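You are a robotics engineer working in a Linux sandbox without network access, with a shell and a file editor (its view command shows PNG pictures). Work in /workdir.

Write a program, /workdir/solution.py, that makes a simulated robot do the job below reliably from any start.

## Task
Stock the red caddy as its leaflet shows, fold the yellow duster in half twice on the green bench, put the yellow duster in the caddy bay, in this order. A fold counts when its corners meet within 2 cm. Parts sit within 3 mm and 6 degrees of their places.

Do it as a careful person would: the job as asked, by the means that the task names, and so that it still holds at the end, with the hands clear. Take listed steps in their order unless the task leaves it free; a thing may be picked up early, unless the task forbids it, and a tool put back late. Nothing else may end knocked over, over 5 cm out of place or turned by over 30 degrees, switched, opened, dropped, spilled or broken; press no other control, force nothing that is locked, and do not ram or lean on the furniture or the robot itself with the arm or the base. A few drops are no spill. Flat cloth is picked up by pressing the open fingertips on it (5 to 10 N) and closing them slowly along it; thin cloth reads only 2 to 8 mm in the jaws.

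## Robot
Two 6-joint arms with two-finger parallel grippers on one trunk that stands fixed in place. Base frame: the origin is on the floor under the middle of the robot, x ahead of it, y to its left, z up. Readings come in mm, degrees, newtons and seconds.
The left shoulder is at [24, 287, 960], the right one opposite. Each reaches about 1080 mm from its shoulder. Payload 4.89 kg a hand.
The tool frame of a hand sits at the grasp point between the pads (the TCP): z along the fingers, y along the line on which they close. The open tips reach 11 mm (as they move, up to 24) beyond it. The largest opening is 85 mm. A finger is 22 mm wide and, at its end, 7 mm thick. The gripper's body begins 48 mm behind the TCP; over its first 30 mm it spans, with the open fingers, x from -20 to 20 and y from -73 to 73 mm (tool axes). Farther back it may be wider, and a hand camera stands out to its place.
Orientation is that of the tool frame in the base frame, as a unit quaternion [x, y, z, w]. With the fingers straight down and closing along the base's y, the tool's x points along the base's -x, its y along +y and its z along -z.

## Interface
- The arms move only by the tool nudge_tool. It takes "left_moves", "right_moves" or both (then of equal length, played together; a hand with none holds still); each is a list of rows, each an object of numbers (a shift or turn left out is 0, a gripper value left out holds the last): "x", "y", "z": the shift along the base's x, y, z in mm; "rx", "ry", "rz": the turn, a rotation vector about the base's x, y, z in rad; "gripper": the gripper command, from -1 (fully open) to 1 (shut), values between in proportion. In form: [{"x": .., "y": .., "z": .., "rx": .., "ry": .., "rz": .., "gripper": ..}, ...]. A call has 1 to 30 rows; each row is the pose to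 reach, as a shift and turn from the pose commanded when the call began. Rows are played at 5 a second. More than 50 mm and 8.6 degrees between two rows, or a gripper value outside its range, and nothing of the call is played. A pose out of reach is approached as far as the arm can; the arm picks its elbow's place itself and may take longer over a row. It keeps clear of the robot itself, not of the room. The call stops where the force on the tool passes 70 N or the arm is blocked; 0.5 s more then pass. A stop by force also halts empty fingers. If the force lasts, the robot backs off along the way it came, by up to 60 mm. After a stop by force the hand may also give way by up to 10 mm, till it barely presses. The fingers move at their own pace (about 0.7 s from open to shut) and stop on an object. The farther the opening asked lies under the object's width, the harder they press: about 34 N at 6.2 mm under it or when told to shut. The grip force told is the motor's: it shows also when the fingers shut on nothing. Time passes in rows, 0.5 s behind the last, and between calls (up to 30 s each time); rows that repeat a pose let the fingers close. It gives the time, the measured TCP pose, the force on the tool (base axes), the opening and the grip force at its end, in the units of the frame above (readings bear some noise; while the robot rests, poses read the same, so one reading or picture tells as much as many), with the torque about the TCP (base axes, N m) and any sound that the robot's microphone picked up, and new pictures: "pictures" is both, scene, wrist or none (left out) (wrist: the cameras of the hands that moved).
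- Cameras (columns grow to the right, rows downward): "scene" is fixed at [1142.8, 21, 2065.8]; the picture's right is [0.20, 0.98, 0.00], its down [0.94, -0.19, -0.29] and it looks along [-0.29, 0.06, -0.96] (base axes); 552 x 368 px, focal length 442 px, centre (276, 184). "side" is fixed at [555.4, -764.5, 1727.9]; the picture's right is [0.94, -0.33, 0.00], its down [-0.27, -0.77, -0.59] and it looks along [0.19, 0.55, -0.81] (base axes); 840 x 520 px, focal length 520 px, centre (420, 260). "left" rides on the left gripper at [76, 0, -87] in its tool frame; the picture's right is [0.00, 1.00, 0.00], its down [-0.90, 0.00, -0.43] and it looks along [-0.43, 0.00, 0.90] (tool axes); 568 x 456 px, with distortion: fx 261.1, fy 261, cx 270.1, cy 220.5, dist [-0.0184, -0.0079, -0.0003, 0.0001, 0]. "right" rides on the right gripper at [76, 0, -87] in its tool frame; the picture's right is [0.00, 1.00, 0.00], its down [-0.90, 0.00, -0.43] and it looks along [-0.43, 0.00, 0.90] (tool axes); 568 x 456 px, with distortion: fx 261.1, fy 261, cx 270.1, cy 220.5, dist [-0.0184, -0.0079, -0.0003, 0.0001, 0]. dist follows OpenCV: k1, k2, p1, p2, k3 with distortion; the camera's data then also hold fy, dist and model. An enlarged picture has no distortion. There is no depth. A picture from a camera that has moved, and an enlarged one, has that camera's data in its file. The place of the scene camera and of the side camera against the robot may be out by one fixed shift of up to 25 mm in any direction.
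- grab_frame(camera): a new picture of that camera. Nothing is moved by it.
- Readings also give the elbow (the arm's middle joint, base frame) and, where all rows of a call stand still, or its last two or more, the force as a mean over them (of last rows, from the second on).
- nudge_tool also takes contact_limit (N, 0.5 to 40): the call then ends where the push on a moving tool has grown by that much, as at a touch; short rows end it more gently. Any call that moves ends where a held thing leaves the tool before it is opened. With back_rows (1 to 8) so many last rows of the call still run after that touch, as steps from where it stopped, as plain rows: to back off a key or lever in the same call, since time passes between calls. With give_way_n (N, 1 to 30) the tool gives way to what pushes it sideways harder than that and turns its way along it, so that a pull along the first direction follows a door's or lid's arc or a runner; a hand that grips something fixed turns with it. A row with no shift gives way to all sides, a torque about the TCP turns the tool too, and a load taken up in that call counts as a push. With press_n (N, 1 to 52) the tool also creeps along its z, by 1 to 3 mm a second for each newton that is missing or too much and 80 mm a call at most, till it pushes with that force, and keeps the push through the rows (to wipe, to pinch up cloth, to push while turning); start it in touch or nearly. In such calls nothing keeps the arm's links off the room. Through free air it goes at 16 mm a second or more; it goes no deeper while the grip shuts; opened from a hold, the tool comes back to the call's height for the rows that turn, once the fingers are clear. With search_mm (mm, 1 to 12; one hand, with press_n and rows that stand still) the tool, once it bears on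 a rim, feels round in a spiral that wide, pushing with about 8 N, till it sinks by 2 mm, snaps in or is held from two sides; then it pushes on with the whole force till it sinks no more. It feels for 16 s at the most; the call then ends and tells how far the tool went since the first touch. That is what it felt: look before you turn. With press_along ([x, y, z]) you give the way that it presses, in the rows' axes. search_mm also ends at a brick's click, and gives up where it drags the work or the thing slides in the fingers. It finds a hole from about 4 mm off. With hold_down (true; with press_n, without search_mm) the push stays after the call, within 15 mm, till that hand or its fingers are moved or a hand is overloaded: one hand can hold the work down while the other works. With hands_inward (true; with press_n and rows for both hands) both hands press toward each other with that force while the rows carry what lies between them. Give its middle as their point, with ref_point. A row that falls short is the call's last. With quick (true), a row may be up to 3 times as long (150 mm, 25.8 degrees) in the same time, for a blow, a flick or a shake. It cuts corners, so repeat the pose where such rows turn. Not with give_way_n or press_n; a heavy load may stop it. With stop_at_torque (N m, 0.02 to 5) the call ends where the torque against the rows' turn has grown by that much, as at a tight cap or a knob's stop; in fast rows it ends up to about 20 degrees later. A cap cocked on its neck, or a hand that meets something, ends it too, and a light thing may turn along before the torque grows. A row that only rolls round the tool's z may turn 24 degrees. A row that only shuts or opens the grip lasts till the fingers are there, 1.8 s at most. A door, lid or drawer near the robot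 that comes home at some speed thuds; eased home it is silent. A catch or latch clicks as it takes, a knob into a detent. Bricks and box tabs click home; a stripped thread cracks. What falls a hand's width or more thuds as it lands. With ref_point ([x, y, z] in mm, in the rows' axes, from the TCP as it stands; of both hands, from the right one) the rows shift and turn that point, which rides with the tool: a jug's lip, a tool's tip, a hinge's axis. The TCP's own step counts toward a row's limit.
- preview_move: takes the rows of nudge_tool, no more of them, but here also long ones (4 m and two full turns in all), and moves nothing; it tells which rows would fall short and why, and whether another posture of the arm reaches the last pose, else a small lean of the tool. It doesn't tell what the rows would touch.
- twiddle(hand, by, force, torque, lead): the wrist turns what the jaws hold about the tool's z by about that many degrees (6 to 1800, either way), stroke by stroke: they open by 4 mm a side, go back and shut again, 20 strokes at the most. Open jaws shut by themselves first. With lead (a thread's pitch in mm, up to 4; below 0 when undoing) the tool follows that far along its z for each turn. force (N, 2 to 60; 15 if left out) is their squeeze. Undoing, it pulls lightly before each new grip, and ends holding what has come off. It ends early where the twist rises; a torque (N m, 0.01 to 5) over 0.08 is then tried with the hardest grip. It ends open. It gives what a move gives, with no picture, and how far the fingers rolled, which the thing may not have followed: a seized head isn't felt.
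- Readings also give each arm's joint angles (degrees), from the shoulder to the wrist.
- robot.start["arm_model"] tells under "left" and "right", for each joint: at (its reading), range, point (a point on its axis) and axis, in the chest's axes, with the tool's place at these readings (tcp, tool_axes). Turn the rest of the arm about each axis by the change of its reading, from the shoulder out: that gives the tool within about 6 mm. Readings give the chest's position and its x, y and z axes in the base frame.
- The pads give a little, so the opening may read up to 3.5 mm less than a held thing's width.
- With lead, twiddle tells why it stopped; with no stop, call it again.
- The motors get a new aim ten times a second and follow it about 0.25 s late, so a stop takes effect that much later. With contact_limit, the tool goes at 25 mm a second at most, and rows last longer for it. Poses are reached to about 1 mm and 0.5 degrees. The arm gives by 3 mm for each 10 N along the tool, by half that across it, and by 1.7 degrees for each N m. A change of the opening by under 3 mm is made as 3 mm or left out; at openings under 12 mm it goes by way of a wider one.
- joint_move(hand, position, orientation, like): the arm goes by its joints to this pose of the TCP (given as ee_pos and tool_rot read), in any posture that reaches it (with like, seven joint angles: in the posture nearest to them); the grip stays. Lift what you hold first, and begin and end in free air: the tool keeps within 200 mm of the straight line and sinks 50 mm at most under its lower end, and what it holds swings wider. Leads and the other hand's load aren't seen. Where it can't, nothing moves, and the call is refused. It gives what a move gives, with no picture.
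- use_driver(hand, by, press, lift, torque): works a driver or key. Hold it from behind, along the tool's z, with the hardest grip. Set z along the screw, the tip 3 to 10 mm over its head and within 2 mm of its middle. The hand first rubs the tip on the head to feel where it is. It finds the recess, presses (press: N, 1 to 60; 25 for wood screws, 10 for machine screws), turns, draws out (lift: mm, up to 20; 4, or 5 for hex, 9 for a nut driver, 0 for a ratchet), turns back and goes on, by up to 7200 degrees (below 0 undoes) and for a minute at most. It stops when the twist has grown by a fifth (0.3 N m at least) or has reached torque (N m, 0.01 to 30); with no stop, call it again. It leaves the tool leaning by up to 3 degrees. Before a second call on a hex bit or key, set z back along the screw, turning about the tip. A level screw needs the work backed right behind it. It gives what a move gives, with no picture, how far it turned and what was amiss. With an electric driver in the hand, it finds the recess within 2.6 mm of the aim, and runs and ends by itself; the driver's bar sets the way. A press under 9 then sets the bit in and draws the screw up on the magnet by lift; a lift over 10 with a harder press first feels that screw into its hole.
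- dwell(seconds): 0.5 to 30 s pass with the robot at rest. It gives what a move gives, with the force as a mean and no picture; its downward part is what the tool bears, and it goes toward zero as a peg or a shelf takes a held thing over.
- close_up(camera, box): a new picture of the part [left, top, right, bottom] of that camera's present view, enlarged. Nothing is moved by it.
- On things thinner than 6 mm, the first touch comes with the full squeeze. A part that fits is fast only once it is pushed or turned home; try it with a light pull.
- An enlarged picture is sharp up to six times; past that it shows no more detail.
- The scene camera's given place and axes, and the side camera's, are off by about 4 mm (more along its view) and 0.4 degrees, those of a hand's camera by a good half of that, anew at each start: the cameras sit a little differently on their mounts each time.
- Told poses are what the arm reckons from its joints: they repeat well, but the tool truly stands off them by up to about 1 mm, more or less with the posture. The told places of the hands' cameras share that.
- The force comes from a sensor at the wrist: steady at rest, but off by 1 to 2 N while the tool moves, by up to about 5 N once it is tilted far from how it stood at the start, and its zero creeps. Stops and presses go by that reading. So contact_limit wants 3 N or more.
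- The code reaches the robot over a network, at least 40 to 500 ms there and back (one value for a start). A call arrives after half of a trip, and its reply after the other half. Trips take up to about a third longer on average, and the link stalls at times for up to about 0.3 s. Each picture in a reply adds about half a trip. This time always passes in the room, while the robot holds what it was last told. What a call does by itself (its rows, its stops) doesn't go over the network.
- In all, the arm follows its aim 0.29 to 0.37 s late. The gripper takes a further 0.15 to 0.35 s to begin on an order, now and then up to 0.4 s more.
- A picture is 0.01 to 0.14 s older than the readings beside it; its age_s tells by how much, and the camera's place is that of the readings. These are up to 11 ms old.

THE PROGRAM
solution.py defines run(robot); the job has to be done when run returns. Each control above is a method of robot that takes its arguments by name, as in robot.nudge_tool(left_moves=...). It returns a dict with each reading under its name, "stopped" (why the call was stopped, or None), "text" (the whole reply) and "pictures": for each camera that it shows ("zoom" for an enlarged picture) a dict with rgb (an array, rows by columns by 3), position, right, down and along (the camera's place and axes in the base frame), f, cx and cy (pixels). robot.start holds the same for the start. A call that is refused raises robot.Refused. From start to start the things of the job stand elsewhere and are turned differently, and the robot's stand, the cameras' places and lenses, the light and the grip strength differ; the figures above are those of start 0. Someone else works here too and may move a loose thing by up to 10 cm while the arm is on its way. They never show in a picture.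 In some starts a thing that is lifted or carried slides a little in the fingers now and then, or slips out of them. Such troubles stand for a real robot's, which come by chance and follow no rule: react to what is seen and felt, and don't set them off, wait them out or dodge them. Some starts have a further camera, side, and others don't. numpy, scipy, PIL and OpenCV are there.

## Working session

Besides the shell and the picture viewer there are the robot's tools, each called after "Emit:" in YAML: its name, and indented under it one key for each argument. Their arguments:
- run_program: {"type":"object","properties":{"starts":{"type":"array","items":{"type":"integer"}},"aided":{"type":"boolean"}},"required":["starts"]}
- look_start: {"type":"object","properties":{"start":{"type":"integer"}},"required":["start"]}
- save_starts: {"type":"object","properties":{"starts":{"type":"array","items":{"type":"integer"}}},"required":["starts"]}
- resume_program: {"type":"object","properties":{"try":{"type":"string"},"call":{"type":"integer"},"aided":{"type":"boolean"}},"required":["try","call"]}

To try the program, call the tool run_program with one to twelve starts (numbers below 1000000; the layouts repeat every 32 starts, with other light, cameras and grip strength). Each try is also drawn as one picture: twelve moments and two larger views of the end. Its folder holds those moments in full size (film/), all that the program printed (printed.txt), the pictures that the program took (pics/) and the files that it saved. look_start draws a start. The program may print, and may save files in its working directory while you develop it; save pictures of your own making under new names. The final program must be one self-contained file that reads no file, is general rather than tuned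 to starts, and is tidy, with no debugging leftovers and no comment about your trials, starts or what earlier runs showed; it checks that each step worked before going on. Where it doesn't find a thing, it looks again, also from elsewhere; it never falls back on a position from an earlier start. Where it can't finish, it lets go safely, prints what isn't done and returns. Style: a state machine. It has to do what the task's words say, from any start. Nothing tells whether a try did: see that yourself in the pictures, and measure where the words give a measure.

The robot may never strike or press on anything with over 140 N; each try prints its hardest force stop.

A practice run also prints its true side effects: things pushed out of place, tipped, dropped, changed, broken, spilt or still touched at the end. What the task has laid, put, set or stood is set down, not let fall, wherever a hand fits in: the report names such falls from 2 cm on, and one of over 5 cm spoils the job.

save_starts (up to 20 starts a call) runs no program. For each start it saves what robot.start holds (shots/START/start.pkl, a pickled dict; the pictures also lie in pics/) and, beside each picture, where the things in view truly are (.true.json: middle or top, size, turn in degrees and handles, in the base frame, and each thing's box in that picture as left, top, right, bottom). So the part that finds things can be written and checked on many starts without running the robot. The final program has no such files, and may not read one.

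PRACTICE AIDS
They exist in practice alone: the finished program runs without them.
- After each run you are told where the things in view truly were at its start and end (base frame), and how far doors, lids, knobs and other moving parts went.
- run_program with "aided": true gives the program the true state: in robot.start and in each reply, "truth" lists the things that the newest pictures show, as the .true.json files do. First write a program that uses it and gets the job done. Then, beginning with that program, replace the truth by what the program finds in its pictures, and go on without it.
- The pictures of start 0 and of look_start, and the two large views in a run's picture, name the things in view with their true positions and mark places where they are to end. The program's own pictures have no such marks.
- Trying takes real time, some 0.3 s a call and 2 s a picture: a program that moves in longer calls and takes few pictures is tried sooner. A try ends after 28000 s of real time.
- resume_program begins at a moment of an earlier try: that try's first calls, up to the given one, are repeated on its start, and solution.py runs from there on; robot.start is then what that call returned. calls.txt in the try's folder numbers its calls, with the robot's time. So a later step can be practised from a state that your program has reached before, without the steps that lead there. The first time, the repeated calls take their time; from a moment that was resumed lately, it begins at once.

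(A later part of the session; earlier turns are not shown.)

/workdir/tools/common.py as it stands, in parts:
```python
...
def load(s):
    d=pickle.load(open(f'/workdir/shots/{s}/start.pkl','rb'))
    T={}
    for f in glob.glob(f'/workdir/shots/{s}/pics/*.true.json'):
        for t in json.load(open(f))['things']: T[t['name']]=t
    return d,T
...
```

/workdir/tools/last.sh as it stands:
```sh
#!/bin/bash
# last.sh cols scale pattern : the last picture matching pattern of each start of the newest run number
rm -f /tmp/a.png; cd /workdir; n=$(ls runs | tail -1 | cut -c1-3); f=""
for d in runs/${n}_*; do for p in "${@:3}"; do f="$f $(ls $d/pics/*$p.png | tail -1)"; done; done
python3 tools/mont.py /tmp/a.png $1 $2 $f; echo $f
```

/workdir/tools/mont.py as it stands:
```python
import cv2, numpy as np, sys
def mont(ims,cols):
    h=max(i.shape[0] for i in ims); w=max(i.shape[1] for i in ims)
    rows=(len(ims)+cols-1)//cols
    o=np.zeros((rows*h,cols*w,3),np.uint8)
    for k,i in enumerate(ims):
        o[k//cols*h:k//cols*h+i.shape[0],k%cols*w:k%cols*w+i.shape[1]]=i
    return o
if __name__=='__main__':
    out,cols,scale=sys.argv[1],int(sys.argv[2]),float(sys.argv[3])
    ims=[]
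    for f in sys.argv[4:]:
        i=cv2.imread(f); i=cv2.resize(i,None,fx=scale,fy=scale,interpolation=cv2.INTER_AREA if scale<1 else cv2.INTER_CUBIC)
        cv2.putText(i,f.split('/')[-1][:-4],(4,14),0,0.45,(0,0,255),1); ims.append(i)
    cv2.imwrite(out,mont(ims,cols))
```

Emit:
run_program:
  starts: [2,6,7,14,15,17,18,19,20,21]
  aided: true

```text
start 2: the program ran to its end; ended at 459 s after 193 calls; force stops 0; side effects: none; picture: runs/035_start2/film.png
truly, at the start (base frame, mm): oil dropper middle [720.0, -308.0, 791.0], turned -61.0 degrees; thread locker middle [712.0, -116.0, 775.0], turned -91.0 degrees; grease pot middle [701.0, -195.0, 767.0], turned 133.0 degrees; sealant stick middle [733.0, -504.0, 777.0], turned 154.0 degrees; leak tester middle [870.0, -1.0, 787.0], turned -119.0 degrees; graphite puffer middle [718.0, -50.0, 778.0], turned 112.0 degrees; yellow duster middle [850.0, 214.0, 742.0], its own corners [[687.0, 328.0, 741.0], [719.0, 71.0, 741.0], [1013.0, 85.0, 741.0], [978.0, 378.0, 741.0]], 94% lying open; green bench top [996.0, 60.0, 740.0], turned -90.0 degrees; caddy bay top [874.0, -240.0, 744.0], turned -90.0 degrees
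truly, at the end (base frame, mm): oil dropper middle [1014.0, -117.0, 795.0], turned 148.0 degrees; thread locker middle [1014.0, -161.0, 779.0], turned -75.0 degrees; grease pot middle [1016.0, -211.0, 771.0], turned -3.0 degrees; sealant stick middle [1015.0, -262.0, 781.0], turned -78.0 degrees; leak tester middle [1015.0, -313.0, 791.0], turned -92.0 degrees; graphite puffer middle [1015.0, -364.0, 782.0], turned -16.0 degrees; yellow duster middle [868.0, -195.0, 751.0], its own corners [[798.0, -128.0, 759.0], [797.0, -129.0, 768.0], [799.0, -130.0, 769.0], [807.0, -129.0, 745.0]], 25% lying open; green bench top [996.0, 60.0, 740.0], turned -90.0 degrees; caddy bay top [873.0, -240.0, 744.0], turned -90.0 degrees
The job is done.

start 6: the program ran to its end; ended at 529 s after 207 calls; force stops 0; side effects: none; picture: runs/035_start6/film.png
truly, at the start (base frame, mm): oil dropper middle [774.0, -410.0, 791.0], turned 138.0 degrees; thread locker middle [624.0, -311.0, 775.0], turned -6.0 degrees; grease pot middle [644.0, -390.0, 767.0], turned -153.0 degrees; sealant stick middle [649.0, -188.0, 777.0], turned -80.0 degrees; leak tester middle [663.0, -128.0, 787.0], turned -118.0 degrees; graphite puffer middle [645.0, -11.0, 778.0], turned 109.0 degrees; yellow duster middle [830.0, 257.0, 742.0], its own corners [[687.0, 395.0, 741.0], [678.0, 136.0, 741.0], [970.0, 103.0, 741.0], [983.0, 398.0, 741.0]], 94% lying open; green bench top [946.0, 110.0, 740.0], turned -90.0 degrees; caddy bay top [823.0, -190.0, 744.0], turned -90.0 degrees; red caddy middle [856.0, -190.0, 753.0], turned -90.0 degrees
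truly, at the end (base frame, mm): oil dropper middle [1035.0, -19.0, 795.0], turned 10.0 degrees; thread locker middle [1041.0, -63.0, 779.0], turned -99.0 degrees; grease pot middle [1048.0, -113.0, 771.0], turned -9.0 degrees; sealant stick middle [1055.0, -164.0, 781.0], turned -60.0 degrees; leak tester middle [1063.0, -214.0, 791.0], turned 108.0 degrees; graphite puffer middle [1069.0, -266.0, 782.0], turned -35.0 degrees; yellow duster middle [900.0, -120.0, 751.0], its own corners [[835.0, -62.0, 749.0], [823.0, -60.0, 766.0], [825.0, -61.0, 768.0], [838.0, -63.0, 745.0]], 26% lying open; green bench top [946.0, 110.0, 740.0], turned -90.0 degrees; caddy bay top [913.0, -161.0, 744.0], turned -82.0 degrees
CARRY: stopped in row 16 (right hand): the held thing left the tool; the commanded pose is now the measured one
The job is done.

start 7: the program ran to its end; ended at 477 s after 190 calls; force stops 0; side effects: none; picture: runs/035_start7/film.png
truly, at the start (base frame, mm): oil dropper middle [682.0, -394.0, 791.0], turned 53.0 degrees; thread locker middle [803.0, -400.0, 775.0], turned -12.0 degrees; grease pot middle [644.0, -156.0, 767.0], turned -156.0 degrees; sealant stick middle [668.0, -246.0, 777.0], turned -62.0 degrees; leak tester middle [710.0, 5.0, 787.0], turned -36.0 degrees; graphite puffer middle [632.0, -39.0, 778.0], turned 117.0 degrees; yellow duster middle [828.0, 277.0, 742.0], its own corners [[671.0, 399.0, 741.0], [690.0, 140.0, 741.0], [984.0, 139.0, 741.0], [964.0, 434.0, 741.0]], 94% lying open; green bench top [946.0, 110.0, 740.0], turned -90.0 degrees; caddy bay top [823.0, -190.0, 744.0], turned -90.0 degrees
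truly, at the end (base frame, mm): oil dropper middle [964.0, -67.0, 795.0], turned -83.0 degrees; thread locker middle [964.0, -111.0, 779.0], turned -91.0 degrees; grease pot middle [965.0, -161.0, 771.0], turned 60.0 degrees; sealant stick middle [965.0, -213.0, 781.0], turned -158.0 degrees; leak tester middle [965.0, -262.0, 791.0], turned -154.0 degrees; graphite puffer middle [963.0, -315.0, 782.0], turned -12.0 degrees; yellow duster middle [817.0, -146.0, 751.0], its own corners [[753.0, -78.0, 754.0], [752.0, -77.0, 769.0], [752.0, -78.0, 771.0], [757.0, -78.0, 745.0]], 26% lying open; green bench top [946.0, 110.0, 740.0], turned -90.0 degrees; caddy bay top [823.0, -191.0, 744.0], turned -90.0 degrees
The job is done.

start 14: the program ran to its end; ended at 463 s after 195 calls; force stops 0; side effects: none; picture: runs/035_start14/film.png
truly, at the start (base frame, mm): oil dropper middle [674.0, -344.0, 791.0], turned 83.0 degrees; thread locker middle [741.0, -107.0, 775.0], turned 18.0 degrees; grease pot middle [651.0, -148.0, 767.0], turned -54.0 degrees; sealant stick middle [650.0, -474.0, 777.0], turned 10.0 degrees; leak tester middle [644.0, -62.0, 787.0], turned 3.0 degrees; graphite puffer middle [658.0, -238.0, 778.0], turned -10.0 degrees; yellow duster middle [802.0, 143.0, 742.0], its own corners [[636.0, 252.0, 741.0], [675.0, -4.0, 741.0], [968.0, 18.0, 741.0], [926.0, 310.0, 741.0]], 94% lying open; green bench top [946.0, 10.0, 740.0], turned -90.0 degrees; caddy bay top [823.0, -290.0, 744.0], turned -90.0 degrees
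truly, at the end (base frame, mm): oil dropper middle [965.0, -167.0, 795.0], turned -101.0 degrees; thread locker middle [964.0, -211.0, 779.0], turned -102.0 degrees; grease pot middle [964.0, -260.0, 771.0], turned -135.0 degrees; sealant stick middle [964.0, -312.0, 781.0], turned 146.0 degrees; leak tester middle [965.0, -362.0, 791.0], turned -141.0 degrees; graphite puffer middle [964.0, -415.0, 782.0], turned -122.0 degrees; yellow duster middle [815.0, -247.0, 748.0], its own corners [[740.0, -184.0, 754.0], [753.0, -176.0, 763.0], [752.0, -178.0, 765.0], [743.0, -185.0, 747.0]], 27% lying open; green bench top [946.0, 10.0, 740.0], turned -90.0 degrees; caddy bay top [823.0, -290.0, 744.0], turned -90.0 degrees
The job is done.

start 15: the program ran to its end; ended at 428 s after 178 calls; force stops 0; side effects: none; picture: runs/035_start15/film.png
truly, at the start (base frame, mm): oil dropper middle [788.0, -295.0, 791.0], turned -60.0 degrees; thread locker middle [680.0, -20.0, 775.0], turned 92.0 degrees; grease pot middle [658.0, -105.0, 767.0], turned -87.0 degrees; sealant stick middle [648.0, -222.0, 777.0], turned 81.0 degrees; leak tester middle [798.0, 153.0, 787.0], turned -89.0 degrees; graphite puffer middle [658.0, -291.0, 778.0], turned 92.0 degrees; yellow duster middle [818.0, 354.0, 742.0], its own corners [[657.0, 470.0, 741.0], [685.0, 213.0, 741.0], [979.0, 221.0, 741.0], [949.0, 516.0, 741.0]], 93% lying open; green bench top [946.0, 210.0, 740.0], turned -90.0 degrees; caddy bay top [823.0, -90.0, 744.0], turned -90.0 degrees; red caddy middle [856.0, -90.0, 753.0], turned -90.0 degrees
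truly, at the end (base frame, mm): oil dropper middle [966.0, 34.0, 795.0], turned 156.0 degrees; thread locker middle [965.0, -12.0, 779.0], turned -36.0 degrees; grease pot middle [965.0, -62.0, 771.0], turned 129.0 degrees; sealant stick middle [965.0, -113.0, 781.0], turned -24.0 degrees; leak tester middle [965.0, -163.0, 791.0], turned -81.0 degrees; graphite puffer middle [965.0, -215.0, 782.0], turned -12.0 degrees; yellow duster middle [825.0, -49.0, 749.0], its own corners [[758.0, 22.0, 747.0], [756.0, 24.0, 751.0], [756.0, 22.0, 753.0], [753.0, 20.0, 745.0]], 26% lying open; green bench top [946.0, 210.0, 740.0], turned -90.0 degrees; caddy bay top [823.0, -90.0, 744.0], turned -90.0 degrees
The job is done.

start 17: the program ran to its end; ended at 476 s after 186 calls; force stops 0; side effects: none; picture: runs/035_start17/film.png
truly, at the start (base frame, mm): oil dropper middle [659.0, -267.0, 791.0], turned -29.0 degrees; thread locker middle [608.0, -193.0, 775.0], turned -134.0 degrees; grease pot middle [644.0, -132.0, 767.0], turned -1.0 degrees; sealant stick middle [655.0, -336.0, 777.0], turned -49.0 degrees; leak tester middle [630.0, 60.0, 787.0], turned -11.0 degrees; graphite puffer middle [741.0, 56.0, 778.0], turned -137.0 degrees; yellow duster middle [770.0, 298.0, 742.0], its own corners [[616.0, 424.0, 741.0], [628.0, 166.0, 741.0], [922.0, 156.0, 741.0], [911.0, 451.0, 741.0]], 94% lying open; green bench top [946.0, 160.0, 740.0], turned -90.0 degrees; caddy bay top [823.0, -140.0, 744.0], turned -90.0 degrees; red caddy middle [856.0, -140.0, 753.0], turned -90.0 degrees
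truly, at the end (base frame, mm): oil dropper middle [965.0, -17.0, 795.0], turned 171.0 degrees; thread locker middle [966.0, -61.0, 779.0], turned 90.0 degrees; grease pot middle [965.0, -110.0, 771.0], turned -145.0 degrees; sealant stick middle [965.0, -163.0, 781.0], turned -137.0 degrees; leak tester middle [965.0, -213.0, 791.0], turned -162.0 degrees; graphite puffer middle [965.0, -266.0, 782.0], turned -105.0 degrees; yellow duster middle [827.0, -97.0, 749.0], its own corners [[762.0, -23.0, 746.0], [762.0, -22.0, 751.0], [761.0, -26.0, 753.0], [761.0, -27.0, 745.0]], 26% lying open; green bench top [946.0, 160.0, 740.0], turned -90.0 degrees; caddy bay top [823.0, -140.0, 744.0], turned -90.0 degrees
The job is done.

start 18: the program ran to its end; ended at 650 s after 265 calls; force stops 0; side effects: none; picture: runs/035_start18/film.png
truly, at the start (base frame, mm): oil dropper middle [715.0, -417.0, 791.0], turned 84.0 degrees; thread locker middle [648.0, -13.0, 775.0], turned 138.0 degrees; grease pot middle [652.0, -202.0, 767.0], turned -77.0 degrees; sealant stick middle [779.0, -423.0, 777.0], turned 77.0 degrees; leak tester middle [816.0, 29.0, 787.0], turned -138.0 degrees; graphite puffer middle [636.0, -76.0, 778.0], turned -99.0 degrees; yellow duster middle [812.0, 276.0, 742.0], its own corners [[652.0, 395.0, 741.0], [676.0, 137.0, 741.0], [970.0, 141.0, 741.0], [945.0, 436.0, 741.0]], 94% lying open; green bench top [946.0, 110.0, 740.0], turned -90.0 degrees; caddy bay top [824.0, -190.0, 744.0], turned -90.0 degrees
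truly, at the end (base frame, mm): oil dropper middle [1015.0, -73.0, 795.0], turned 81.0 degrees; thread locker middle [1013.0, -118.0, 779.0], turned 24.0 degrees; grease pot middle [1010.0, -167.0, 771.0], turned 171.0 degrees; sealant stick middle [1008.0, -219.0, 781.0], turned -29.0 degrees; leak tester middle [1005.0, -270.0, 791.0], turned -122.0 degrees; graphite puffer middle [1003.0, -324.0, 782.0], turned 132.0 degrees; yellow duster middle [863.0, -146.0, 751.0], its own corners [[797.0, -76.0, 758.0], [804.0, -73.0, 769.0], [804.0, -76.0, 770.0], [805.0, -79.0, 745.0]], 26% lying open; green bench top [946.0, 110.0, 740.0], turned -90.0 degrees; caddy bay top [868.0, -191.0, 744.0], turned -93.0 degrees
CARRY: stopped in row 17 (right hand): the held thing left the tool; the commanded pose is now the measured one
CARRY: stopped in row 21 (right hand): the held thing left the tool; the commanded pose is now the measured one
LOWER: the grease pot did not go down to its place
The job is done.

start 19: the program ran to its end; ended at 490 s after 185 calls; force stops 0; side effects: none; picture: runs/035_start19/film.png
truly, at the start (base frame, mm): oil dropper middle [697.0, -193.0, 791.0], turned -112.0 degrees; thread locker middle [747.0, 105.0, 775.0], turned 57.0 degrees; grease pot middle [734.0, -391.0, 767.0], turned 100.0 degrees; sealant stick middle [698.0, -127.0, 777.0], turned 109.0 degrees; leak tester middle [857.0, 99.0, 787.0], turned 91.0 degrees; graphite puffer middle [727.0, -79.0, 778.0], turned 12.0 degrees; yellow duster middle [884.0, 300.0, 742.0], its own corners [[702.0, 380.0, 741.0], [783.0, 134.0, 741.0], [1069.0, 204.0, 741.0], [978.0, 486.0, 741.0]], 94% lying open; green bench top [996.0, 160.0, 740.0], turned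 -90.0 degrees; caddy bay top [873.0, -140.0, 744.0], turned -90.0 degrees
truly, at the end (base frame, mm): oil dropper middle [1014.0, -17.0, 795.0], turned 119.0 degrees; thread locker middle [1014.0, -62.0, 779.0], turned 65.0 degrees; grease pot middle [1016.0, -112.0, 771.0], turned -21.0 degrees; sealant stick middle [1015.0, -163.0, 781.0], turned 141.0 degrees; leak tester middle [1015.0, -212.0, 791.0], turned 113.0 degrees; graphite puffer middle [1015.0, -265.0, 782.0], turned -108.0 degrees; yellow duster middle [874.0, -98.0, 750.0], its own corners [[814.0, -27.0, 746.0], [812.0, -20.0, 748.0], [809.0, -24.0, 750.0], [813.0, -27.0, 745.0]], 26% lying open; green bench top [996.0, 160.0, 740.0], turned -90.0 degrees; caddy bay top [873.0, -141.0, 744.0], turned -90.0 degrees
The job is done.

start 20: the program ran to its end; ended at 586 s after 229 calls; force stops 0; side effects: none; picture: runs/035_start20/film.png
truly, at the start (base frame, mm): oil dropper middle [678.0, -381.0, 791.0], turned 172.0 degrees; thread locker middle [740.0, -344.0, 775.0], turned -6.0 degrees; grease pot middle [653.0, -138.0, 767.0], turned -108.0 degrees; sealant stick middle [647.0, -225.0, 777.0], turned 154.0 degrees; leak tester middle [760.0, 67.0, 787.0], turned -20.0 degrees; graphite puffer middle [681.0, 4.0, 778.0], turned -5.0 degrees; yellow duster middle [859.0, 298.0, 742.0], its own corners [[696.0, 412.0, 741.0], [728.0, 155.0, 741.0], [1022.0, 168.0, 741.0], [988.0, 461.0, 741.0]], 94% lying open; green bench top [946.0, 160.0, 740.0], turned -90.0 degrees; caddy bay top [823.0, -140.0, 744.0], turned -90.0 degrees
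truly, at the end (base frame, mm): oil dropper middle [964.0, -17.0, 795.0], turned 35.0 degrees; thread locker middle [965.0, -61.0, 779.0], turned -94.0 degrees; grease pot middle [965.0, -111.0, 771.0], turned 108.0 degrees; sealant stick middle [965.0, -163.0, 781.0], turned 51.0 degrees; leak tester middle [964.0, -212.0, 791.0], turned -2.0 degrees; graphite puffer middle [964.0, -267.0, 782.0], turned -168.0 degrees; yellow duster middle [823.0, -102.0, 748.0], its own corners [[750.0, -41.0, 756.0], [757.0, -25.0, 751.0], [755.0, -28.0, 753.0], [753.0, -38.0, 746.0]], 27% lying open; green bench top [946.0, 160.0, 740.0], turned -90.0 degrees; caddy bay top [823.0, -140.0, 744.0], turned -90.0 degrees
CARRY: stopped in row 5 (right hand): the held thing left the tool; the commanded pose is now the measured one
CARRY: stopped in row 9 (right hand): the held thing left the tool; the commanded pose is now the measured one
The job is done.

start 21: the program ran to its end; ended at 698 s after 266 calls; force stops 0; side effects: none; picture: runs/035_start21/film.png
truly, at the start (base frame, mm): oil dropper middle [721.0, -518.0, 791.0], turned -170.0 degrees; thread locker middle [801.0, -98.0, 775.0], turned 139.0 degrees; grease pot middle [649.0, -299.0, 767.0], turned -77.0 degrees; sealant stick middle [788.0, -497.0, 777.0], turned -49.0 degrees; leak tester middle [683.0, -60.0, 787.0], turned 50.0 degrees; graphite puffer middle [644.0, -124.0, 778.0], turned 97.0 degrees; yellow duster middle [839.0, 143.0, 742.0], its own corners [[699.0, 284.0, 741.0], [685.0, 26.0, 741.0], [976.0, -13.0, 741.0], [994.0, 282.0, 741.0]], 93% lying open; green bench top [946.0, 10.0, 740.0], turned -90.0 degrees; caddy bay top [824.0, -290.0, 744.0], turned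 -90.0 degrees; red caddy middle [856.0, -290.0, 753.0], turned -90.0 degrees
truly, at the end (base frame, mm): oil dropper middle [964.0, -166.0, 795.0], turned 26.0 degrees; thread locker middle [965.0, -211.0, 779.0], turned 18.0 degrees; grease pot middle [964.0, -260.0, 771.0], turned 155.0 degrees; sealant stick middle [965.0, -313.0, 781.0], turned -129.0 degrees; leak tester middle [965.0, -363.0, 791.0], turned -87.0 degrees; graphite puffer middle [964.0, -414.0, 782.0], turned -23.0 degrees; yellow duster middle [822.0, -248.0, 749.0], its own corners [[757.0, -175.0, 746.0], [754.0, -175.0, 751.0], [752.0, -178.0, 751.0], [756.0, -178.0, 745.0]], 27% lying open; green bench top [946.0, 10.0, 740.0], turned -90.0 degrees; caddy bay top [823.0, -290.0, 744.0], turned -90.0 degrees
CARRY: stopped in row 26 (right hand): the held thing left the tool; the commanded pose is now the measured one
LOWER: the oil dropper did not go down to its place
The job is done.
```

```bash
cd /workdir && python3 tools/cl.py 035; python3 tools/sum.py 035 | cut -c1-400; tools/last.sh 5 0.6 left
```

```text
  2 F1 0,-7 5,-7 a a | F2 0,1 1,-1 0,-1 <8> a a a | c3 -16 | END -9,1 -10,0 -8,-1 <25>
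  6 !! stopped in row 16 (right hand): the hel !!ow [ 912.7 -161.1    7.9] F1 1,-7 6,-7 a a | F2 0,1 4,-3 4,-2 <8> a a a | c3 -18 | END -3,1 -15,3 -13,2 <26>
  7 F1 1,-7 6,-8 a a | F2 -1,1 2,-1 2,-1 <7> a a a | c3 -18 | END -4,0 -5,1 -5,0 <26>
 14 F1 1,-8 6,-8 a a | F2 0,0 4,1 4,1 <8> a a a | c3 -16 | END -3,1 10,9 9,7 <21>
 15 F1 1,-7 6,-7 a a | F2 0,1 2,3 2,2 <8> a a | c3 -13 | END 5,2 3,4 3,2 <9>
 17 F1 0,-5 4,-7 a a | F2 3,1 4,0 3,-1 <9> a a | c3 -14 | END 1,4 1,5 0,1 <8>
 18 !! stopped in row 17 (right hand): the hel !! stopped in row 21 (right hand): the hel !! the grease pot did not go down to its p !!ow [ 867.6 -190.5   -2.9] F1 1,-8 6,-8 a a | F2 -1,3 3,-4 3,-4 <10> a a a | c3 -20 | END -8,3 -1,6 -1,3 <25>
 19 F1 0,-7 3,-10 a a | F2 -2,1 7,-1 2,3 <10> a a | c3 -14 | END 1,0 -1,7 -4,3 <8>
 20 !! stopped in row 5 (right hand): the held !! stopped in row 9 (right hand): the held F1 -1,-6 4,-10 a a | F2 -1,3 10,-3 5,0 <13> a a | c3 -15 | END -3,-3 4,13 2,10 <18>
 21 !! stopped in row 26 (right hand): the hel !! the oil dropper did not go down to its  F1 2,-7 6,-7 a a | F2 1,2 1,5 2,3 <8> a a a | c3 -13 | END 1,3 -2,3 -4,0 <8>
035_start2 search[it sank and bears agai] search[it sank and bears agai] F1<9 9> a a F2<8> a a a END<25>
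035_start6 !! r 16 (right hand): the held thing left the too !!ow [ 912.7 -161.1    7.9] NEAR(greas err [-0.5 -0. 0.5] tilt 0 axis [0.0, 0.0, ) F1<8 10> a a F2<8> a a a END<26>
035_start7 search[it sank and bears agai] F1<8 11> a a F2<7> a a a END<26>
035_start14 F1<9 11> a a F2<8> a a a END<21>
035_start15 F1<8 11> a a F2<8> a a END<9>
035_start17 F1<9 9> a a F2<9> a a END<8>
035_start18 !! r 17 (right hand): the held thing left the too NEAR(oil d err [-0.8 0. -0.2] tilt 90 axis [0.16, 0.9) !! r 21 (right hand): the held thing left the too NEAR(oil d err [-1.1 0.3 -0.2] tilt 0 axis [0.0, 0.0,) search[    stop 280.5 ['press] !! the grease pot did not go down to its place !!ow [ 867.6 -190.5   -2.9] NEAR(greas err [-0.9 0.6 0.3] tilt 0 axis [0.0, 0.0, ) F1<9 12> a a F2<1
035_start19 search[    stop 159.6 ['press] search[it sank and bears agai] F1<8 12> a a F2<10> a a END<8>
035_start20 search[it sank and bears agai] !! r 5 (right hand): the held thing left the tool NEAR(greas err [-0.7 -0.4 0.5] tilt 0 axis [0.0, 0.0,) !! r 9 (right hand): the held thing left the tool NEAR(graph err [-0. 0. -0.7] tilt 90 axis [1.0, -0.06) F1<7 12> a a F2<13> a a END<18>
035_start21 !! r 26 (right hand): the held thing left the too NEAR(oil d err [ -19.2 -152.5 30. ] tilt 90 axis [0.0) BENC(oil d) NEAR(oil d err [-7.4 36.5 5.1] tilt 90 axis [-0.2, 0.) search[it sank and bears agai] !! the oil dropper did not go down to its place NEAR(oil d err [ 0. -0.6 0.9] tilt 81 axis [0.98, -0.) F1<8 11> a a F2<8> a a a END<8>
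runs/035_start14/pics/232_left.png runs/035_start15/pics/212_left.png runs/035_start17/pics/220_left.png runs/035_start18/pics/305_left.png runs/035_start19/pics/220_left.png runs/035_start2/pics/228_left.png runs/035_start20/pics/267_left.png runs/035_start21/pics/306_left.png runs/035_start6/pics/244_left.png runs/035_start7/pics/225_left.png
```

View /tmp/a.png

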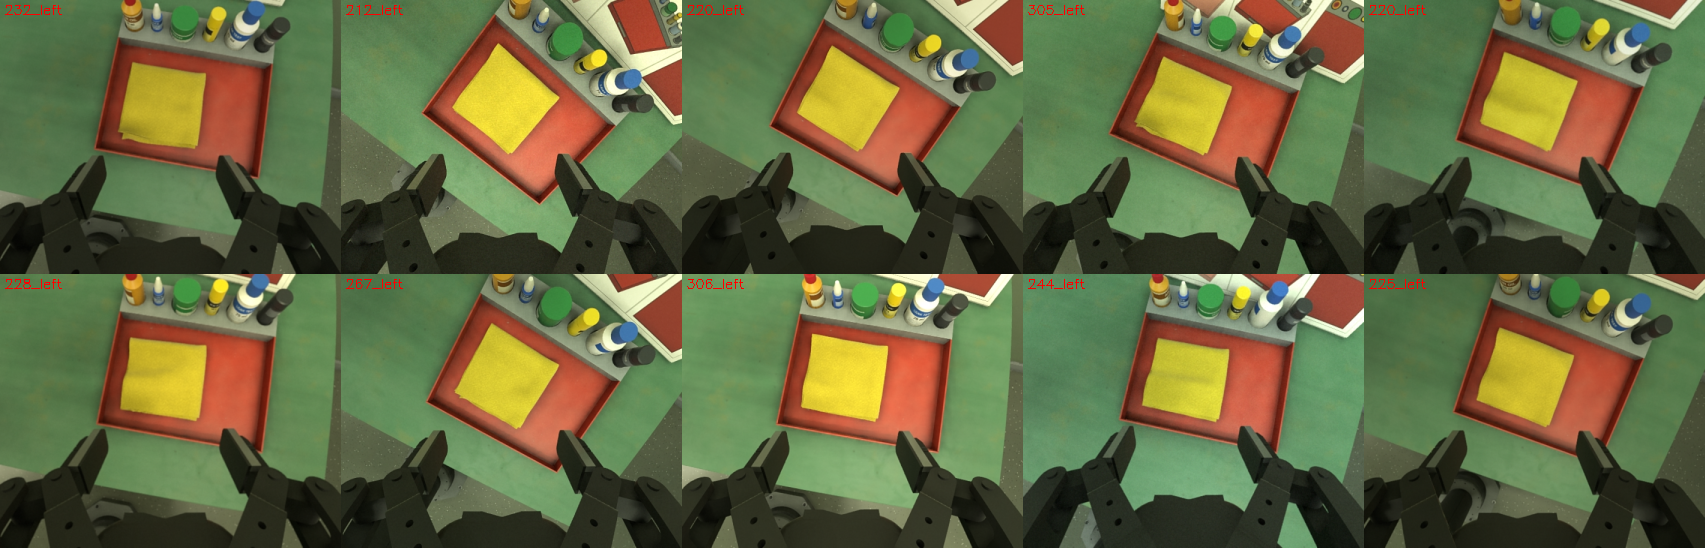

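```bash
cd /workdir && for s in 2 7 15; do echo == $s; grep -E "FIND_DUSTER|INSPECT_BAY|STOW" runs/035_start$s/notes.txt | tail -5| sed 's/FIND_DUSTER/FD/' | cut -c1-200; done; echo; grep -B8 -A6 "caddy now" runs/035_start6/notes.txt | cut -c1-170;  grep -B10 -A3 "caddy now" runs/035_start18/notes.txt | cut -c1-170; ls runs/035_start2/film; python3 - <<'E'
import cv2
a=cv2.imread('/workdir/runs/035_start2/pics/228_left.png')[100:330,170:400]
b=cv2.imread('/workdir/runs/035_start18/pics/305_left.png')[70:300,170:400]
c=cv2.imread('/workdir/runs/035_start14/pics/232_left.png')[70:300,170:400]
cv2.imwrite('/tmp/a.png',cv2.resize(cv2.hconcat([a,b,c]),None,fx=2,fy=2,interpolation=cv2.INTER_CUBIC))
E
```

```text
== 2
 376   5s 42 FD 667,221 667,70 817,72 814,219 hd 0.4 148 x 149 fill 1.05 || 809,219,3 810,217,7 809,217,9 809,218,1 top 14 | 2 2 | 5 8 6 6
 393   3s 43 FD 633,213 631,68 781,66 780,216 hd 0.0 149 x 147 fill 1.05 || 632,210,-4 632,211,7 632,210,9 633,211,-5 top 14 | 2 2 | 11 14 13 12
 407   3s 44 FD 626,210 624,68 776,66 774,215 hd 0.3 150 x 146 fill 1.05 || 629,209,-10 625,209,4 625,209,5 631,210,-11 top 13 | 2 1 | 15 17 16 16
 445 112s 44 STOW 
 453   7s 45 INSPECT_BAY 626,210 624,68 776,66 774,215 hd 0.3 150 x 146 fill 1.05 || 798,-128,19 797,-129,28 799,-130,29 807,-129,5 top 29 | 17 2 | 9 25 10 25
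== 7
 386   5s 42 FD 617,214 617,62 767,63 764,212 hd 0.3 149 x 150 fill 1.03 || 757,212,2 760,210,7 760,210,8 758,211,1 top 16 | 2 1 | 6 7 7 6
 404   3s 43 FD 583,207 579,62 730,60 730,210 hd -0.3 149 x 147 fill 1.05 || 581,201,-7 581,205,5 580,205,7 583,203,-8 top 15 | 3 2 | 13 15 15 13
 420   3s 44 FD 576,205 572,62 723,60 722,209 hd -0.1 148 x 146 fill 1.06 || 577,201,-13 574,205,0 573,204,1 579,202,-13 top 13 | 2 2 | 14 15 15 14
 463 111s 44 STOW 
 470   5s 45 INSPECT_BAY 576,205 572,62 723,60 722,209 hd -0.1 148 x 146 fill 1.06 || 753,-78,14 752,-77,29 752,-78,31 757,-78,5 top 31 | 10 2 | 15 26 17 25
== 15
 310   3s 39 FD 580,222 574,79 877,78 874,222 hd -0.3 299 x 144 fill 1.03 || 874,213,3 582,215,6 577,224,1 873,222,1 top 17 | 9 11 | 292 296 297 291
 356   5s 42 FD 623,225 625,73 776,78 769,227 hd 1.6 148 x 151 fill 1.03 || 764,223,3 766,225,7 766,224,8 764,222,1 top 16 | 2 1 | 5 8 5 7
 373   3s 43 FD 581,219 577,75 725,70 728,220 hd -1.0 148 x 147 fill 1.04 || 582,216,-3 580,218,6 580,218,8 584,217,-4 top 18 | 2 2 | 9 13 11 11
 415 100s 43 STOW 
 422   6s 44 INSPECT_BAY 581,219 577,75 725,70 728,220 hd -1.0 148 x 147 fill 1.04 || 758,22,7 756,24,11 756,22,13 753,20,5 top 24 | 6 3 | 5 9 6 8

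 123   4s 15 RELEASE threa err [ 0.4  0.4 -0.2] tilt 0 axis [0.0, 0.0, 1.0]
 128   7s 16 HOVER greas err [-0.9 -0.6  0.5] tilt 0 axis [0.0, 0.0, 1.0] right (30, 46, 6.0, 20.0) score 13.9
 138   9s 17 GRASP greas err [-0.9 -0.6  0.5] tilt 0 axis [0.0, 0.0, 1.0] w 46.4 off [-315.3 -227.8   -3.9] F [-1.8, -0.9, 0.1]
    stop 142.3 [] row 16 (right hand): the held thing left the tool; the commanded pose is now th
  !! Setback stopped in row 16 (right hand): the held thing left the tool; the commanded pose is now the measured one
 142   3s 17 CARRY greas err [-0.9 -0.6  0.5] tilt 0 axis [0.0, 0.0, 1.0] w 34.7 off [-122.1  -88.6   36.5] F [-1.7, -1.0, 0.7]
 146   2s 17 LET_GO greas err [-0.9 -0.6  0.5] tilt 0 axis [0.0, 0.0, 1.0] w 60.5 off [-122.2  -88.5  105.7] F [-1.4, -0.8, 0.3]
    label grease pot 0.55
  !! caddy now [ 912.7 -161.1    7.9]
 168  18s 20 SEARCH_NEARBY greas err [-0.5 -0.   0.5] tilt 0 axis [0.0, 0.0, 1.0]
 176   5s 21 HOVER greas err [-0.8 -0.3  0.5] tilt 0 axis [0.0, 0.0, 1.0] right (42, 46, 6.0, 20.0) score 4.8
 187   6s 22 GRASP greas err [-0.8 -0.3  0.5] tilt 0 axis [0.0, 0.0, 1.0] w 46.8 off [-287.1 -158.3   -3.4] F [-2.4, -0.4, -0.2]
 192   4s 22 CARRY greas err [-0.8 -0.3  0.5] tilt 0 axis [0.0, 0.0, 1.0] w 46.8 off [-0.1 -0.2 34.8] F [-2.2, 0.3, 0.1]
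 195   2s 22 LOWER greas err [-0.8 -0.3  0.5] tilt 0 axis [0.0, 0.0, 1.0] w 46.8 off [0.3 0.1 1. ] F [-1.2, 1.2, 1.8]
 199   4s 23 RELEASE greas err [0.5 1.  0.3] tilt 0 axis [0.0, 0.0, 1.0]
 238   4s 27 RELEASE threa err [-0.3  0.3 -0.2] tilt 0 axis [0.0, 0.0, 1.0]
 244   4s 28 HOVER greas err [-0.6  0.5  0.5] tilt 0 axis [0.0, 0.0, 1.0] right (30, 46, 6.0, 20.0) score 13.9
 253   8s 29 GRASP greas err [-0.6  0.5  0.5] tilt 0 axis [0.0, 0.0, 1.0] w 47.4 off [-306.8  -39.3   -3.5] F [-0.5, -0.1, 0.8]
 261  11s 29 CARRY greas err [-0.6  0.5  0.5] tilt 0 axis [0.0, 0.0, 1.0] w 47.7 off [ 0.1  0.3 35.1] F [-9.1, 2.5, 0.0]
    stop 280.5 ['press_n', 'press_along', 'search_mm'] None
  !! Setback the grease pot did not go down to its place
 280  33s 29 LOWER greas err [-0.6  0.5  0.5] tilt 0 axis [0.0, 0.0, 1.0] w 47.4 off [-0.7  1.7 20.8] F [1.8, -1.2, 6.3]
    stop 285.0 ['contact_limit'] row 6 (right hand): the force on the tool changed by as much as was asked; the 
 288   8s 29 LET_GO greas err [-0.6  0.5  0.5] tilt 0 axis [0.0, 0.0, 1.0] w 59.9 off [-110.7  -27.2  106.1] F [-0.1, -0.4, -1.0]
    label grease pot 0.41
  !! caddy now [ 867.6 -190.5   -2.9]
 312  23s 32 SEARCH_NEARBY greas err [-0.9  0.6  0.3] tilt 0 axis [0.0, 0.0, 1.0]
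 320   5s 33 HOVER greas err [-1.   0.6  0.3] tilt 0 axis [0.0, 0.0, 1.0] right (30, 46, 6.0, 20.0) score 13.4
 328   7s 34 GRASP greas err [-1.   0.6  0.3] tilt 0 axis [0.0, 0.0, 1.0] w 46.6 off [-179.6  -41.8    0.4] F [-0.5, -0.3, -0.7]
00_0s.png
01_22s.png
02_45s.png
03_78s.png
04_98s.png
05_136s.png
06_169s.png
07_211s.png
08_253s.png
09_325s.png
10_382s.png
11_459s.png
```

View /tmp/a.png

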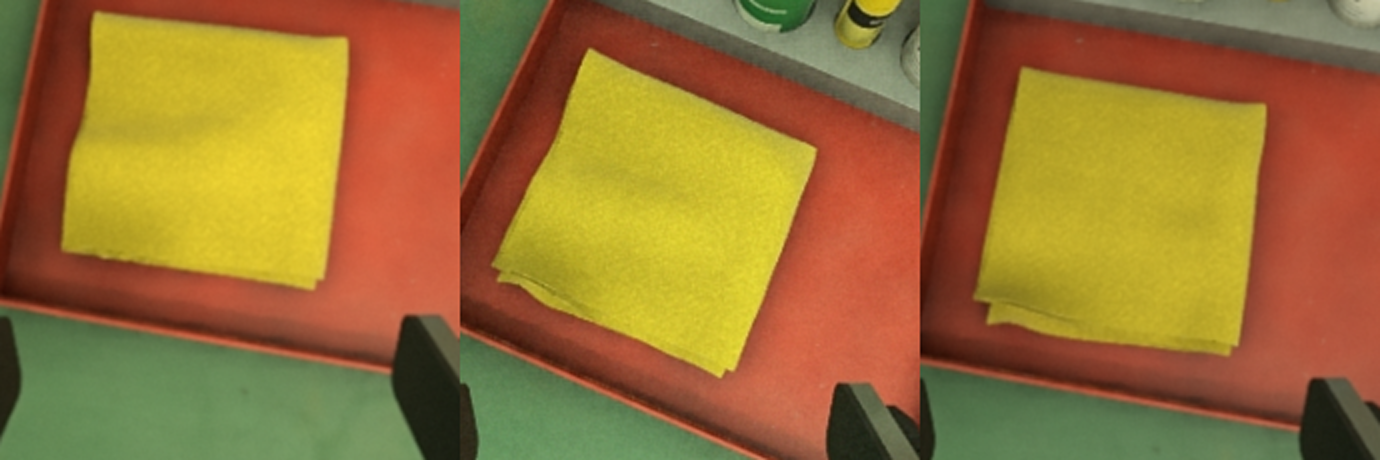

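```bash
cd /workdir && python3 - <<'E'
import json
for s in (6,18):
    L=json.load(open(f'runs/035_start{s}/log.json')); last=None
    for i,l in enumerate(L):
        for t in l['truth'] or []:
            if t['name'] in('caddy bay',):
                v=(t.get('top') or t.get('centre'),t.get('yaw_deg',t.get('turn')))
                if last is None or abs(v[0][0]-last[0][0])>1.5: print(s,i,l['tag'],l.get('clock'),v)
                last=v
    print([ (k,v) for k,v in [t for t in L[1]['truth'] if t['name']=='caddy bay'][0].items()][:8])
E
awk '$2>250 && $2<290' runs/035_start18/calls.txt | cut -c1-200; ls runs/035_start18/film runs/035_start18; cat src/30_plan.py
```

```text
6 0 start None ([823.0, -190.0, 744.0], None)
6 17 right SEARCH_NEARBY 153.3 ([913.0, -161.0, 744.0], None)
[('name', 'caddy bay'), ('top', [823.0, -190.0, 744.0]), ('size', [292.0, 213.0]), ('yaw', -90.0)]
18 0 start None ([824.0, -190.0, 744.0], None)
18 29 right SEARCH_NEARBY 297.5 ([868.0, -191.0, 744.0], None)
[('name', 'caddy bay'), ('top', [824.0, -190.0, 744.0]), ('size', [292.0, 213.0]), ('yaw', -90.0)]
103 250.1 s nudge_tool
104 253.4 s nudge_tool
105 258.9 s nudge_tool
106 260.1 s nudge_tool
107 261.2 s nudge_tool
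108 263.1 s nudge_tool
109 280.5 s nudge_tool
110 283.2 s nudge_tool
111 285.0 s nudge_tool
112 286.8 s nudge_tool
113 288.4 s nudge_tool
runs/035_start18:
calls.txt
film
film.png
log.json
notes.txt
pics
printed.txt
solution.py
states.txt

runs/035_start18/film:
00_0s.png
01_23s.png
02_55s.png
03_86s.png
04_124s.png
05_162s.png
06_214s.png
07_280s.png
08_348s.png
09_440s.png
10_532s.png
11_650s.png
# ---------------------------------------------------------------- planning a bottle's way

# A grasp: the fingers' tilt to the bottle's axis, the height on the bottle, how far beyond the
# TCP the axis passes, and how much wider than the bottle the jaws come down on it.
Grasp = namedtuple("Grasp", "tilt height depth slack")
Plan = namedtuple("Plan", "score side grasp pick place goal")
RELEASE_SLACK = 7.0


def grasp_pose(stand, ahead, grasp):
    rot = tool_axes(ahead, grasp.tilt, stand.axis)
    return Pose(stand.foot + grasp.height * stand.axis - grasp.depth * rot[:, 2], rot)


class Room:
    """What the arm has to keep clear of while it handles one bottle."""

    def __init__(self, caddy, bench, others):
        self.caddy, self.bench = caddy, bench
        self.bottles = np.vstack([np.zeros((1, 3))] + [bottle_points(*other) for other in others.items()])
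        self.fixed = caddy_points(caddy)
        self.coarse = np.vstack([self.bottles[::5], self.fixed[::5]])

    def gap(self, side, pose, opening):
        """The room around the arm; close to the bench and the caddy a small gap will do."""
        floor = self.caddy.ground(pose.pos).clip(max=BENCH_Z + FLOOR_HEIGHT)
        gap = 5 * (min(lowest_point(pose, opening), lowest_point(pose, opening - 20)) - floor)
        if gap < 0:
            return gap
        ends = np.vstack(posture(side, pose).links)
        lowest_link = ends[self.bench.depth(ends) > -60, 2].min(initial=np.inf)
        return min(gap, hand_gap(pose, opening, self.bottles), 3 * hand_gap(pose, opening, self.fixed),
                   link_gap(side, pose, self.coarse) / 2, (lowest_link - 48 - BENCH_Z) / 2)


def grasps_for(bottle, stand, slack):
    if upright(stand):
        return [Grasp(tilt, height, 6.0, slack) for tilt in (30, 36, 42, 22, 12) for height in bottle.grips]
    heights = (bottle.grips[0] - 4, 0.4 * bottle_height(bottle))
    tilts = (30, 44, 58, 66, 76, 90) if stand.axis[2] > -0.5 else (120, 135, 150)
    return [Grasp(tilt, height, depth, slack)
            for tilt in tilts for height in heights for depth in (6.0, 11.0, 16.0, 21.0)]


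def holds_at(room, side, stand, grasp, opening, least_gap):
    """The poses for this grasp that the arm reaches with room to spare: (gap, strain, pose)."""
    first, second = across(stand.axis)
    angles = np.radians(np.arange(0, 360, 8 if upright(stand) else 15))
    found = []
    for ahead in np.outer(np.cos(angles), first) + np.outer(np.sin(angles), second):
        pose = grasp_pose(stand, ahead, grasp)
        if pose.rot[2, 2] < -0.35 and reachable(side, pose) and reachable(side, shifted(pose, 70 * UP)):
            arm, gap = posture(side, pose), min(room.gap(side, pose, opening), 12.0)
            strain = max(arm.stretch - 790, 0) / 8 + abs(arm.sway) / 25 + max(abs(arm.roll) - 163, 0) / 4
            if gap > least_gap:
                found.append((gap, strain, pose))
    return found


def joins(side, pick, place):
    """Whether the wrist can turn straight from one pose to the other."""
    path = [shifted(blend(pick, place, share), 70 * UP) for share in np.linspace(0, 1, 9)]
    rolls = [posture(side, pose).roll for pose in path]
    return all(reachable(side, pose) for pose in path) and np.abs(np.diff(rolls)).max() < 60


def plan_move(room, side, bottle, stand, goals, slack, least_gap):
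    """The best way for this hand to take a bottle from its stand to one of the goals, or None."""
    best = None
    width = 2 * bottle_radius(bottle)
    own_skin = bottle_points(bottle, stand)
    for grasp in grasps_for(bottle, stand, slack):
        picks = [pick for pick in holds_at(room, side, stand, grasp, width + slack, least_gap)
                 if hand_gap(pick[2], width + slack, own_skin) > 3]
        for goal in goals if picks else []:
            places = holds_at(room, side, goal, grasp, width + RELEASE_SLACK, least_gap)
            pairs = [(min(pick[0], place[0]) + 0.2 * (pick[0] + place[0]) - pick[1] - place[1]
                      - abs(grasp.tilt - 30) / 8 - grasp.depth / 3, pick[2], place[2])
                     for pick in picks for place in places]
            for score, pick, place in sorted(pairs, key=lambda pair: -pair[0]):
                if best and score <= best.score:
                    break
                if joins(side, pick, place):
                    best = Plan(score, side, grasp, pick, place, goal)
    return best


def spare_stands(room, bottle, lying=False):
    """Clear places in the bay and in front of it, for a bottle to stand or to lie."""
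    caddy, half = room.caddy, bottle_height(bottle) / 2
    spots = caddy.to_base(np.vstack([grid([-40, 30], [-70, 0, 70], [FLOOR_HEIGHT]), grid([-165], [-80, 80], [0])]))
    clear = 45 + half * lying
    spots = [spot for spot in spots
             if np.linalg.norm(room.bottles - spot, axis=1).min() > clear and room.bench.depth(spot) > clear]
    if not lying:
        return [Stand(spot, UP) for spot in spots]
    return [Stand(spot + bottle_radius(bottle) * UP - half * axis, axis)
            for spot in spots for axis in (toward(150), toward(210))]


def first_plan(room, bottle, stand, goal_sets):
    """A plan to the first set of goals that can be served, with ample room if there is any."""
    for goals in goal_sets:
        for slack, least_gap in ((20.0, 4.0), (10.0, 2.0)):
            for side in ("right", "left"):
                plan = plan_move(room, side, bottle, stand, goals, slack, least_gap)
                if plan:
                    return plan
    return None


def viewpoint(room, side, target, distance, heading, tilt):
    """The reachable pose nearest to this heading and tilt from which the camera looks at the target."""
    choices = sorted((abs(h) + abs(t), h, t) for h in range(-90, 91, 10) for t in range(-10, 46, 5))
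    for _, h, t in choices:
        rot = tool_axes(toward(heading + h), tilt + t)
        pose = Pose(target - rot @ (CAMERA_ON_TOOL + distance * CAMERA_SIGHT), rot)
        if (reachable(side, pose) and posture(side, pose).stretch < 800
                and room.gap(side, pose, WIDEST_OPENING) > 15):
            return pose
    raise Setback(f"the {side} hand finds no place to look from")


def low_route(room, side, bottle, held, corners):
    """Poses along the corners, each no higher than hand and bottle need to pass over things."""
    width = 2 * bottle_radius(bottle)
    skin = bottle_points(bottle, held, step=12.0, around=10)
    wanted = min(10.0, room.gap(side, corners[0], width) - 1, room.gap(side, corners[-1], width) - 1)

    def passes(pose):
        points = pose.pos + skin @ pose.rot.T
        near = room.bottles[np.linalg.norm(room.bottles - points.mean(axis=0), axis=1) < 90]
        return (points[:, 2].min() > BENCH_Z + RIM_HEIGHT + 12 and room.gap(side, pose, width) > wanted
                and not (len(near) and np.linalg.norm(points[:, None] - near, axis=2).min() < 11))

    route = [corners[0]]
    for a, b in zip(corners, corners[1:]):
        count = int(max(span(a.pos, b.pos) / 18, np.linalg.norm(rotation_between(a.rot, b.rot)) / 0.12)) + 1
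        route += [blend(a, b, (k + 1) / count) for k in range(count)]
    lifts = [next((lift for lift in range(0, 160, 5) if passes(shifted(pose, lift * UP))), 160)
             for pose in route]
    lifts = ndimage.maximum_filter1d(lifts, 3, mode="nearest")
    return [shifted(pose, lift * UP) for pose, lift in zip(route, lifts)]


def carry_route(room, side, bottle, held, pick, place):
    """The lowest of a few ways from over the pick to over the place."""
    caddy = room.caddy
    doorstep = shifted(place, -60 * caddy.ahead)
    inner = np.array([BAY_HALF[0] - 60, BAY_HALF[1] - 60, 0.0])
    in_bay = caddy.to_base(caddy.to_local(pick.pos).clip(-inner, inner))
    detour = Pose(np.append(in_bay[:2], pick.pos[2]), pick.rot)
    routes = [low_route(room, side, bottle, held, corners)
              for corners in ([pick, doorstep, place], [pick, detour, doorstep, place], [pick, place])]
    routes = [route for route in routes if all(reachable(side, pose) for pose in route)] or routes[-1:]
    return min(routes, key=lambda route: sum(pose.pos[2] - pick.pos[2] - 25 for pose in route))
```

```bash
cd /workdir && python3 - <<'E'
import json
for s in (6,18):
    L=json.load(open(f'runs/035_start{s}/log.json'))
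    for i,l in enumerate(L):
        if (s==6 and 13<i<19) or (s==18 and 25<i<31):
            print(s,i,l['tag'],l.get('clock'),[(t['name'][:9],t.get('top') or t.get('centre')) for t in l['truth'] or [] if t['name'] in('caddy bay','red caddy','oil dropper','thread locker')])
E
python3 tools/mont.py /tmp/a.png 3 0.7 runs/035_start18/film/06* runs/035_start18/film/07* runs/035_start18/film/08* runs/035_start6/film/04* runs/035_start6/film/05* runs/035_start6/film/06*; ls runs/035_start6/film
```

```text
6 14 right RELEASE 122.9 [('oil dropp', [964.0, -67.0, 795.0]), ('thread lo', [964.0, -111.0, 779.0]), ('caddy bay', [823.0, -190.0, 744.0]), ('red caddy', [856.0, -190.0, 753.0])]
6 15 right HOVER 128.1 [('oil dropp', [964.0, -67.0, 795.0]), ('thread lo', [964.0, -111.0, 779.0]), ('caddy bay', [823.0, -190.0, 744.0]), ('red caddy', [856.0, -190.0, 753.0])]
6 16 right GRASP 131.2 [('oil dropp', [964.0, -67.0, 795.0]), ('thread lo', [964.0, -111.0, 779.0]), ('caddy bay', [823.0, -190.0, 744.0]), ('red caddy', [856.0, -190.0, 753.0])]
6 17 right SEARCH_NEARBY 153.3 [('oil dropp', [1035.0, -19.0, 795.0]), ('thread lo', [1041.0, -63.0, 779.0]), ('caddy bay', [913.0, -161.0, 744.0]), ('red caddy', [945.0, -157.0, 753.0])]
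6 18 right SEARCH_NEARBY 163.8 [('oil dropp', [1035.0, -19.0, 795.0]), ('thread lo', [1041.0, -63.0, 779.0]), ('caddy bay', [913.0, -161.0, 744.0]), ('red caddy', [945.0, -157.0, 753.0])]
18 26 right RELEASE 238.2 [('oil dropp', [964.0, -65.0, 795.0]), ('thread lo', [964.0, -110.0, 779.0]), ('caddy bay', [824.0, -190.0, 744.0]), ('red caddy', [856.0, -190.0, 753.0])]
18 27 right HOVER 243.7 [('oil dropp', [964.0, -65.0, 795.0]), ('thread lo', [964.0, -110.0, 779.0]), ('caddy bay', [824.0, -190.0, 744.0]), ('red caddy', [856.0, -190.0, 753.0])]
18 28 right GRASP 246.4 [('oil dropp', [964.0, -65.0, 795.0]), ('thread lo', [964.0, -110.0, 779.0]), ('caddy bay', [824.0, -190.0, 744.0]), ('red caddy', [856.0, -190.0, 753.0])]
18 29 right SEARCH_NEARBY 297.5 [('oil dropp', [1015.0, -73.0, 795.0]), ('thread lo', [1013.0, -118.0, 779.0]), ('caddy bay', [868.0, -191.0, 744.0]), ('red caddy', [901.0, -192.0, 753.0])]
18 30 right SEARCH_NEARBY 307.6 [('oil dropp', [1015.0, -73.0, 795.0]), ('thread lo', [1013.0, -118.0, 779.0]), ('caddy bay', [868.0, -191.0, 744.0]), ('red caddy', [901.0, -192.0, 753.0])]
00_0s.png
01_25s.png
02_59s.png
03_81s.png
04_113s.png
05_145s.png
06_187s.png
07_235s.png
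08_305s.png
09_353s.png
10_447s.png
11_529s.png
```

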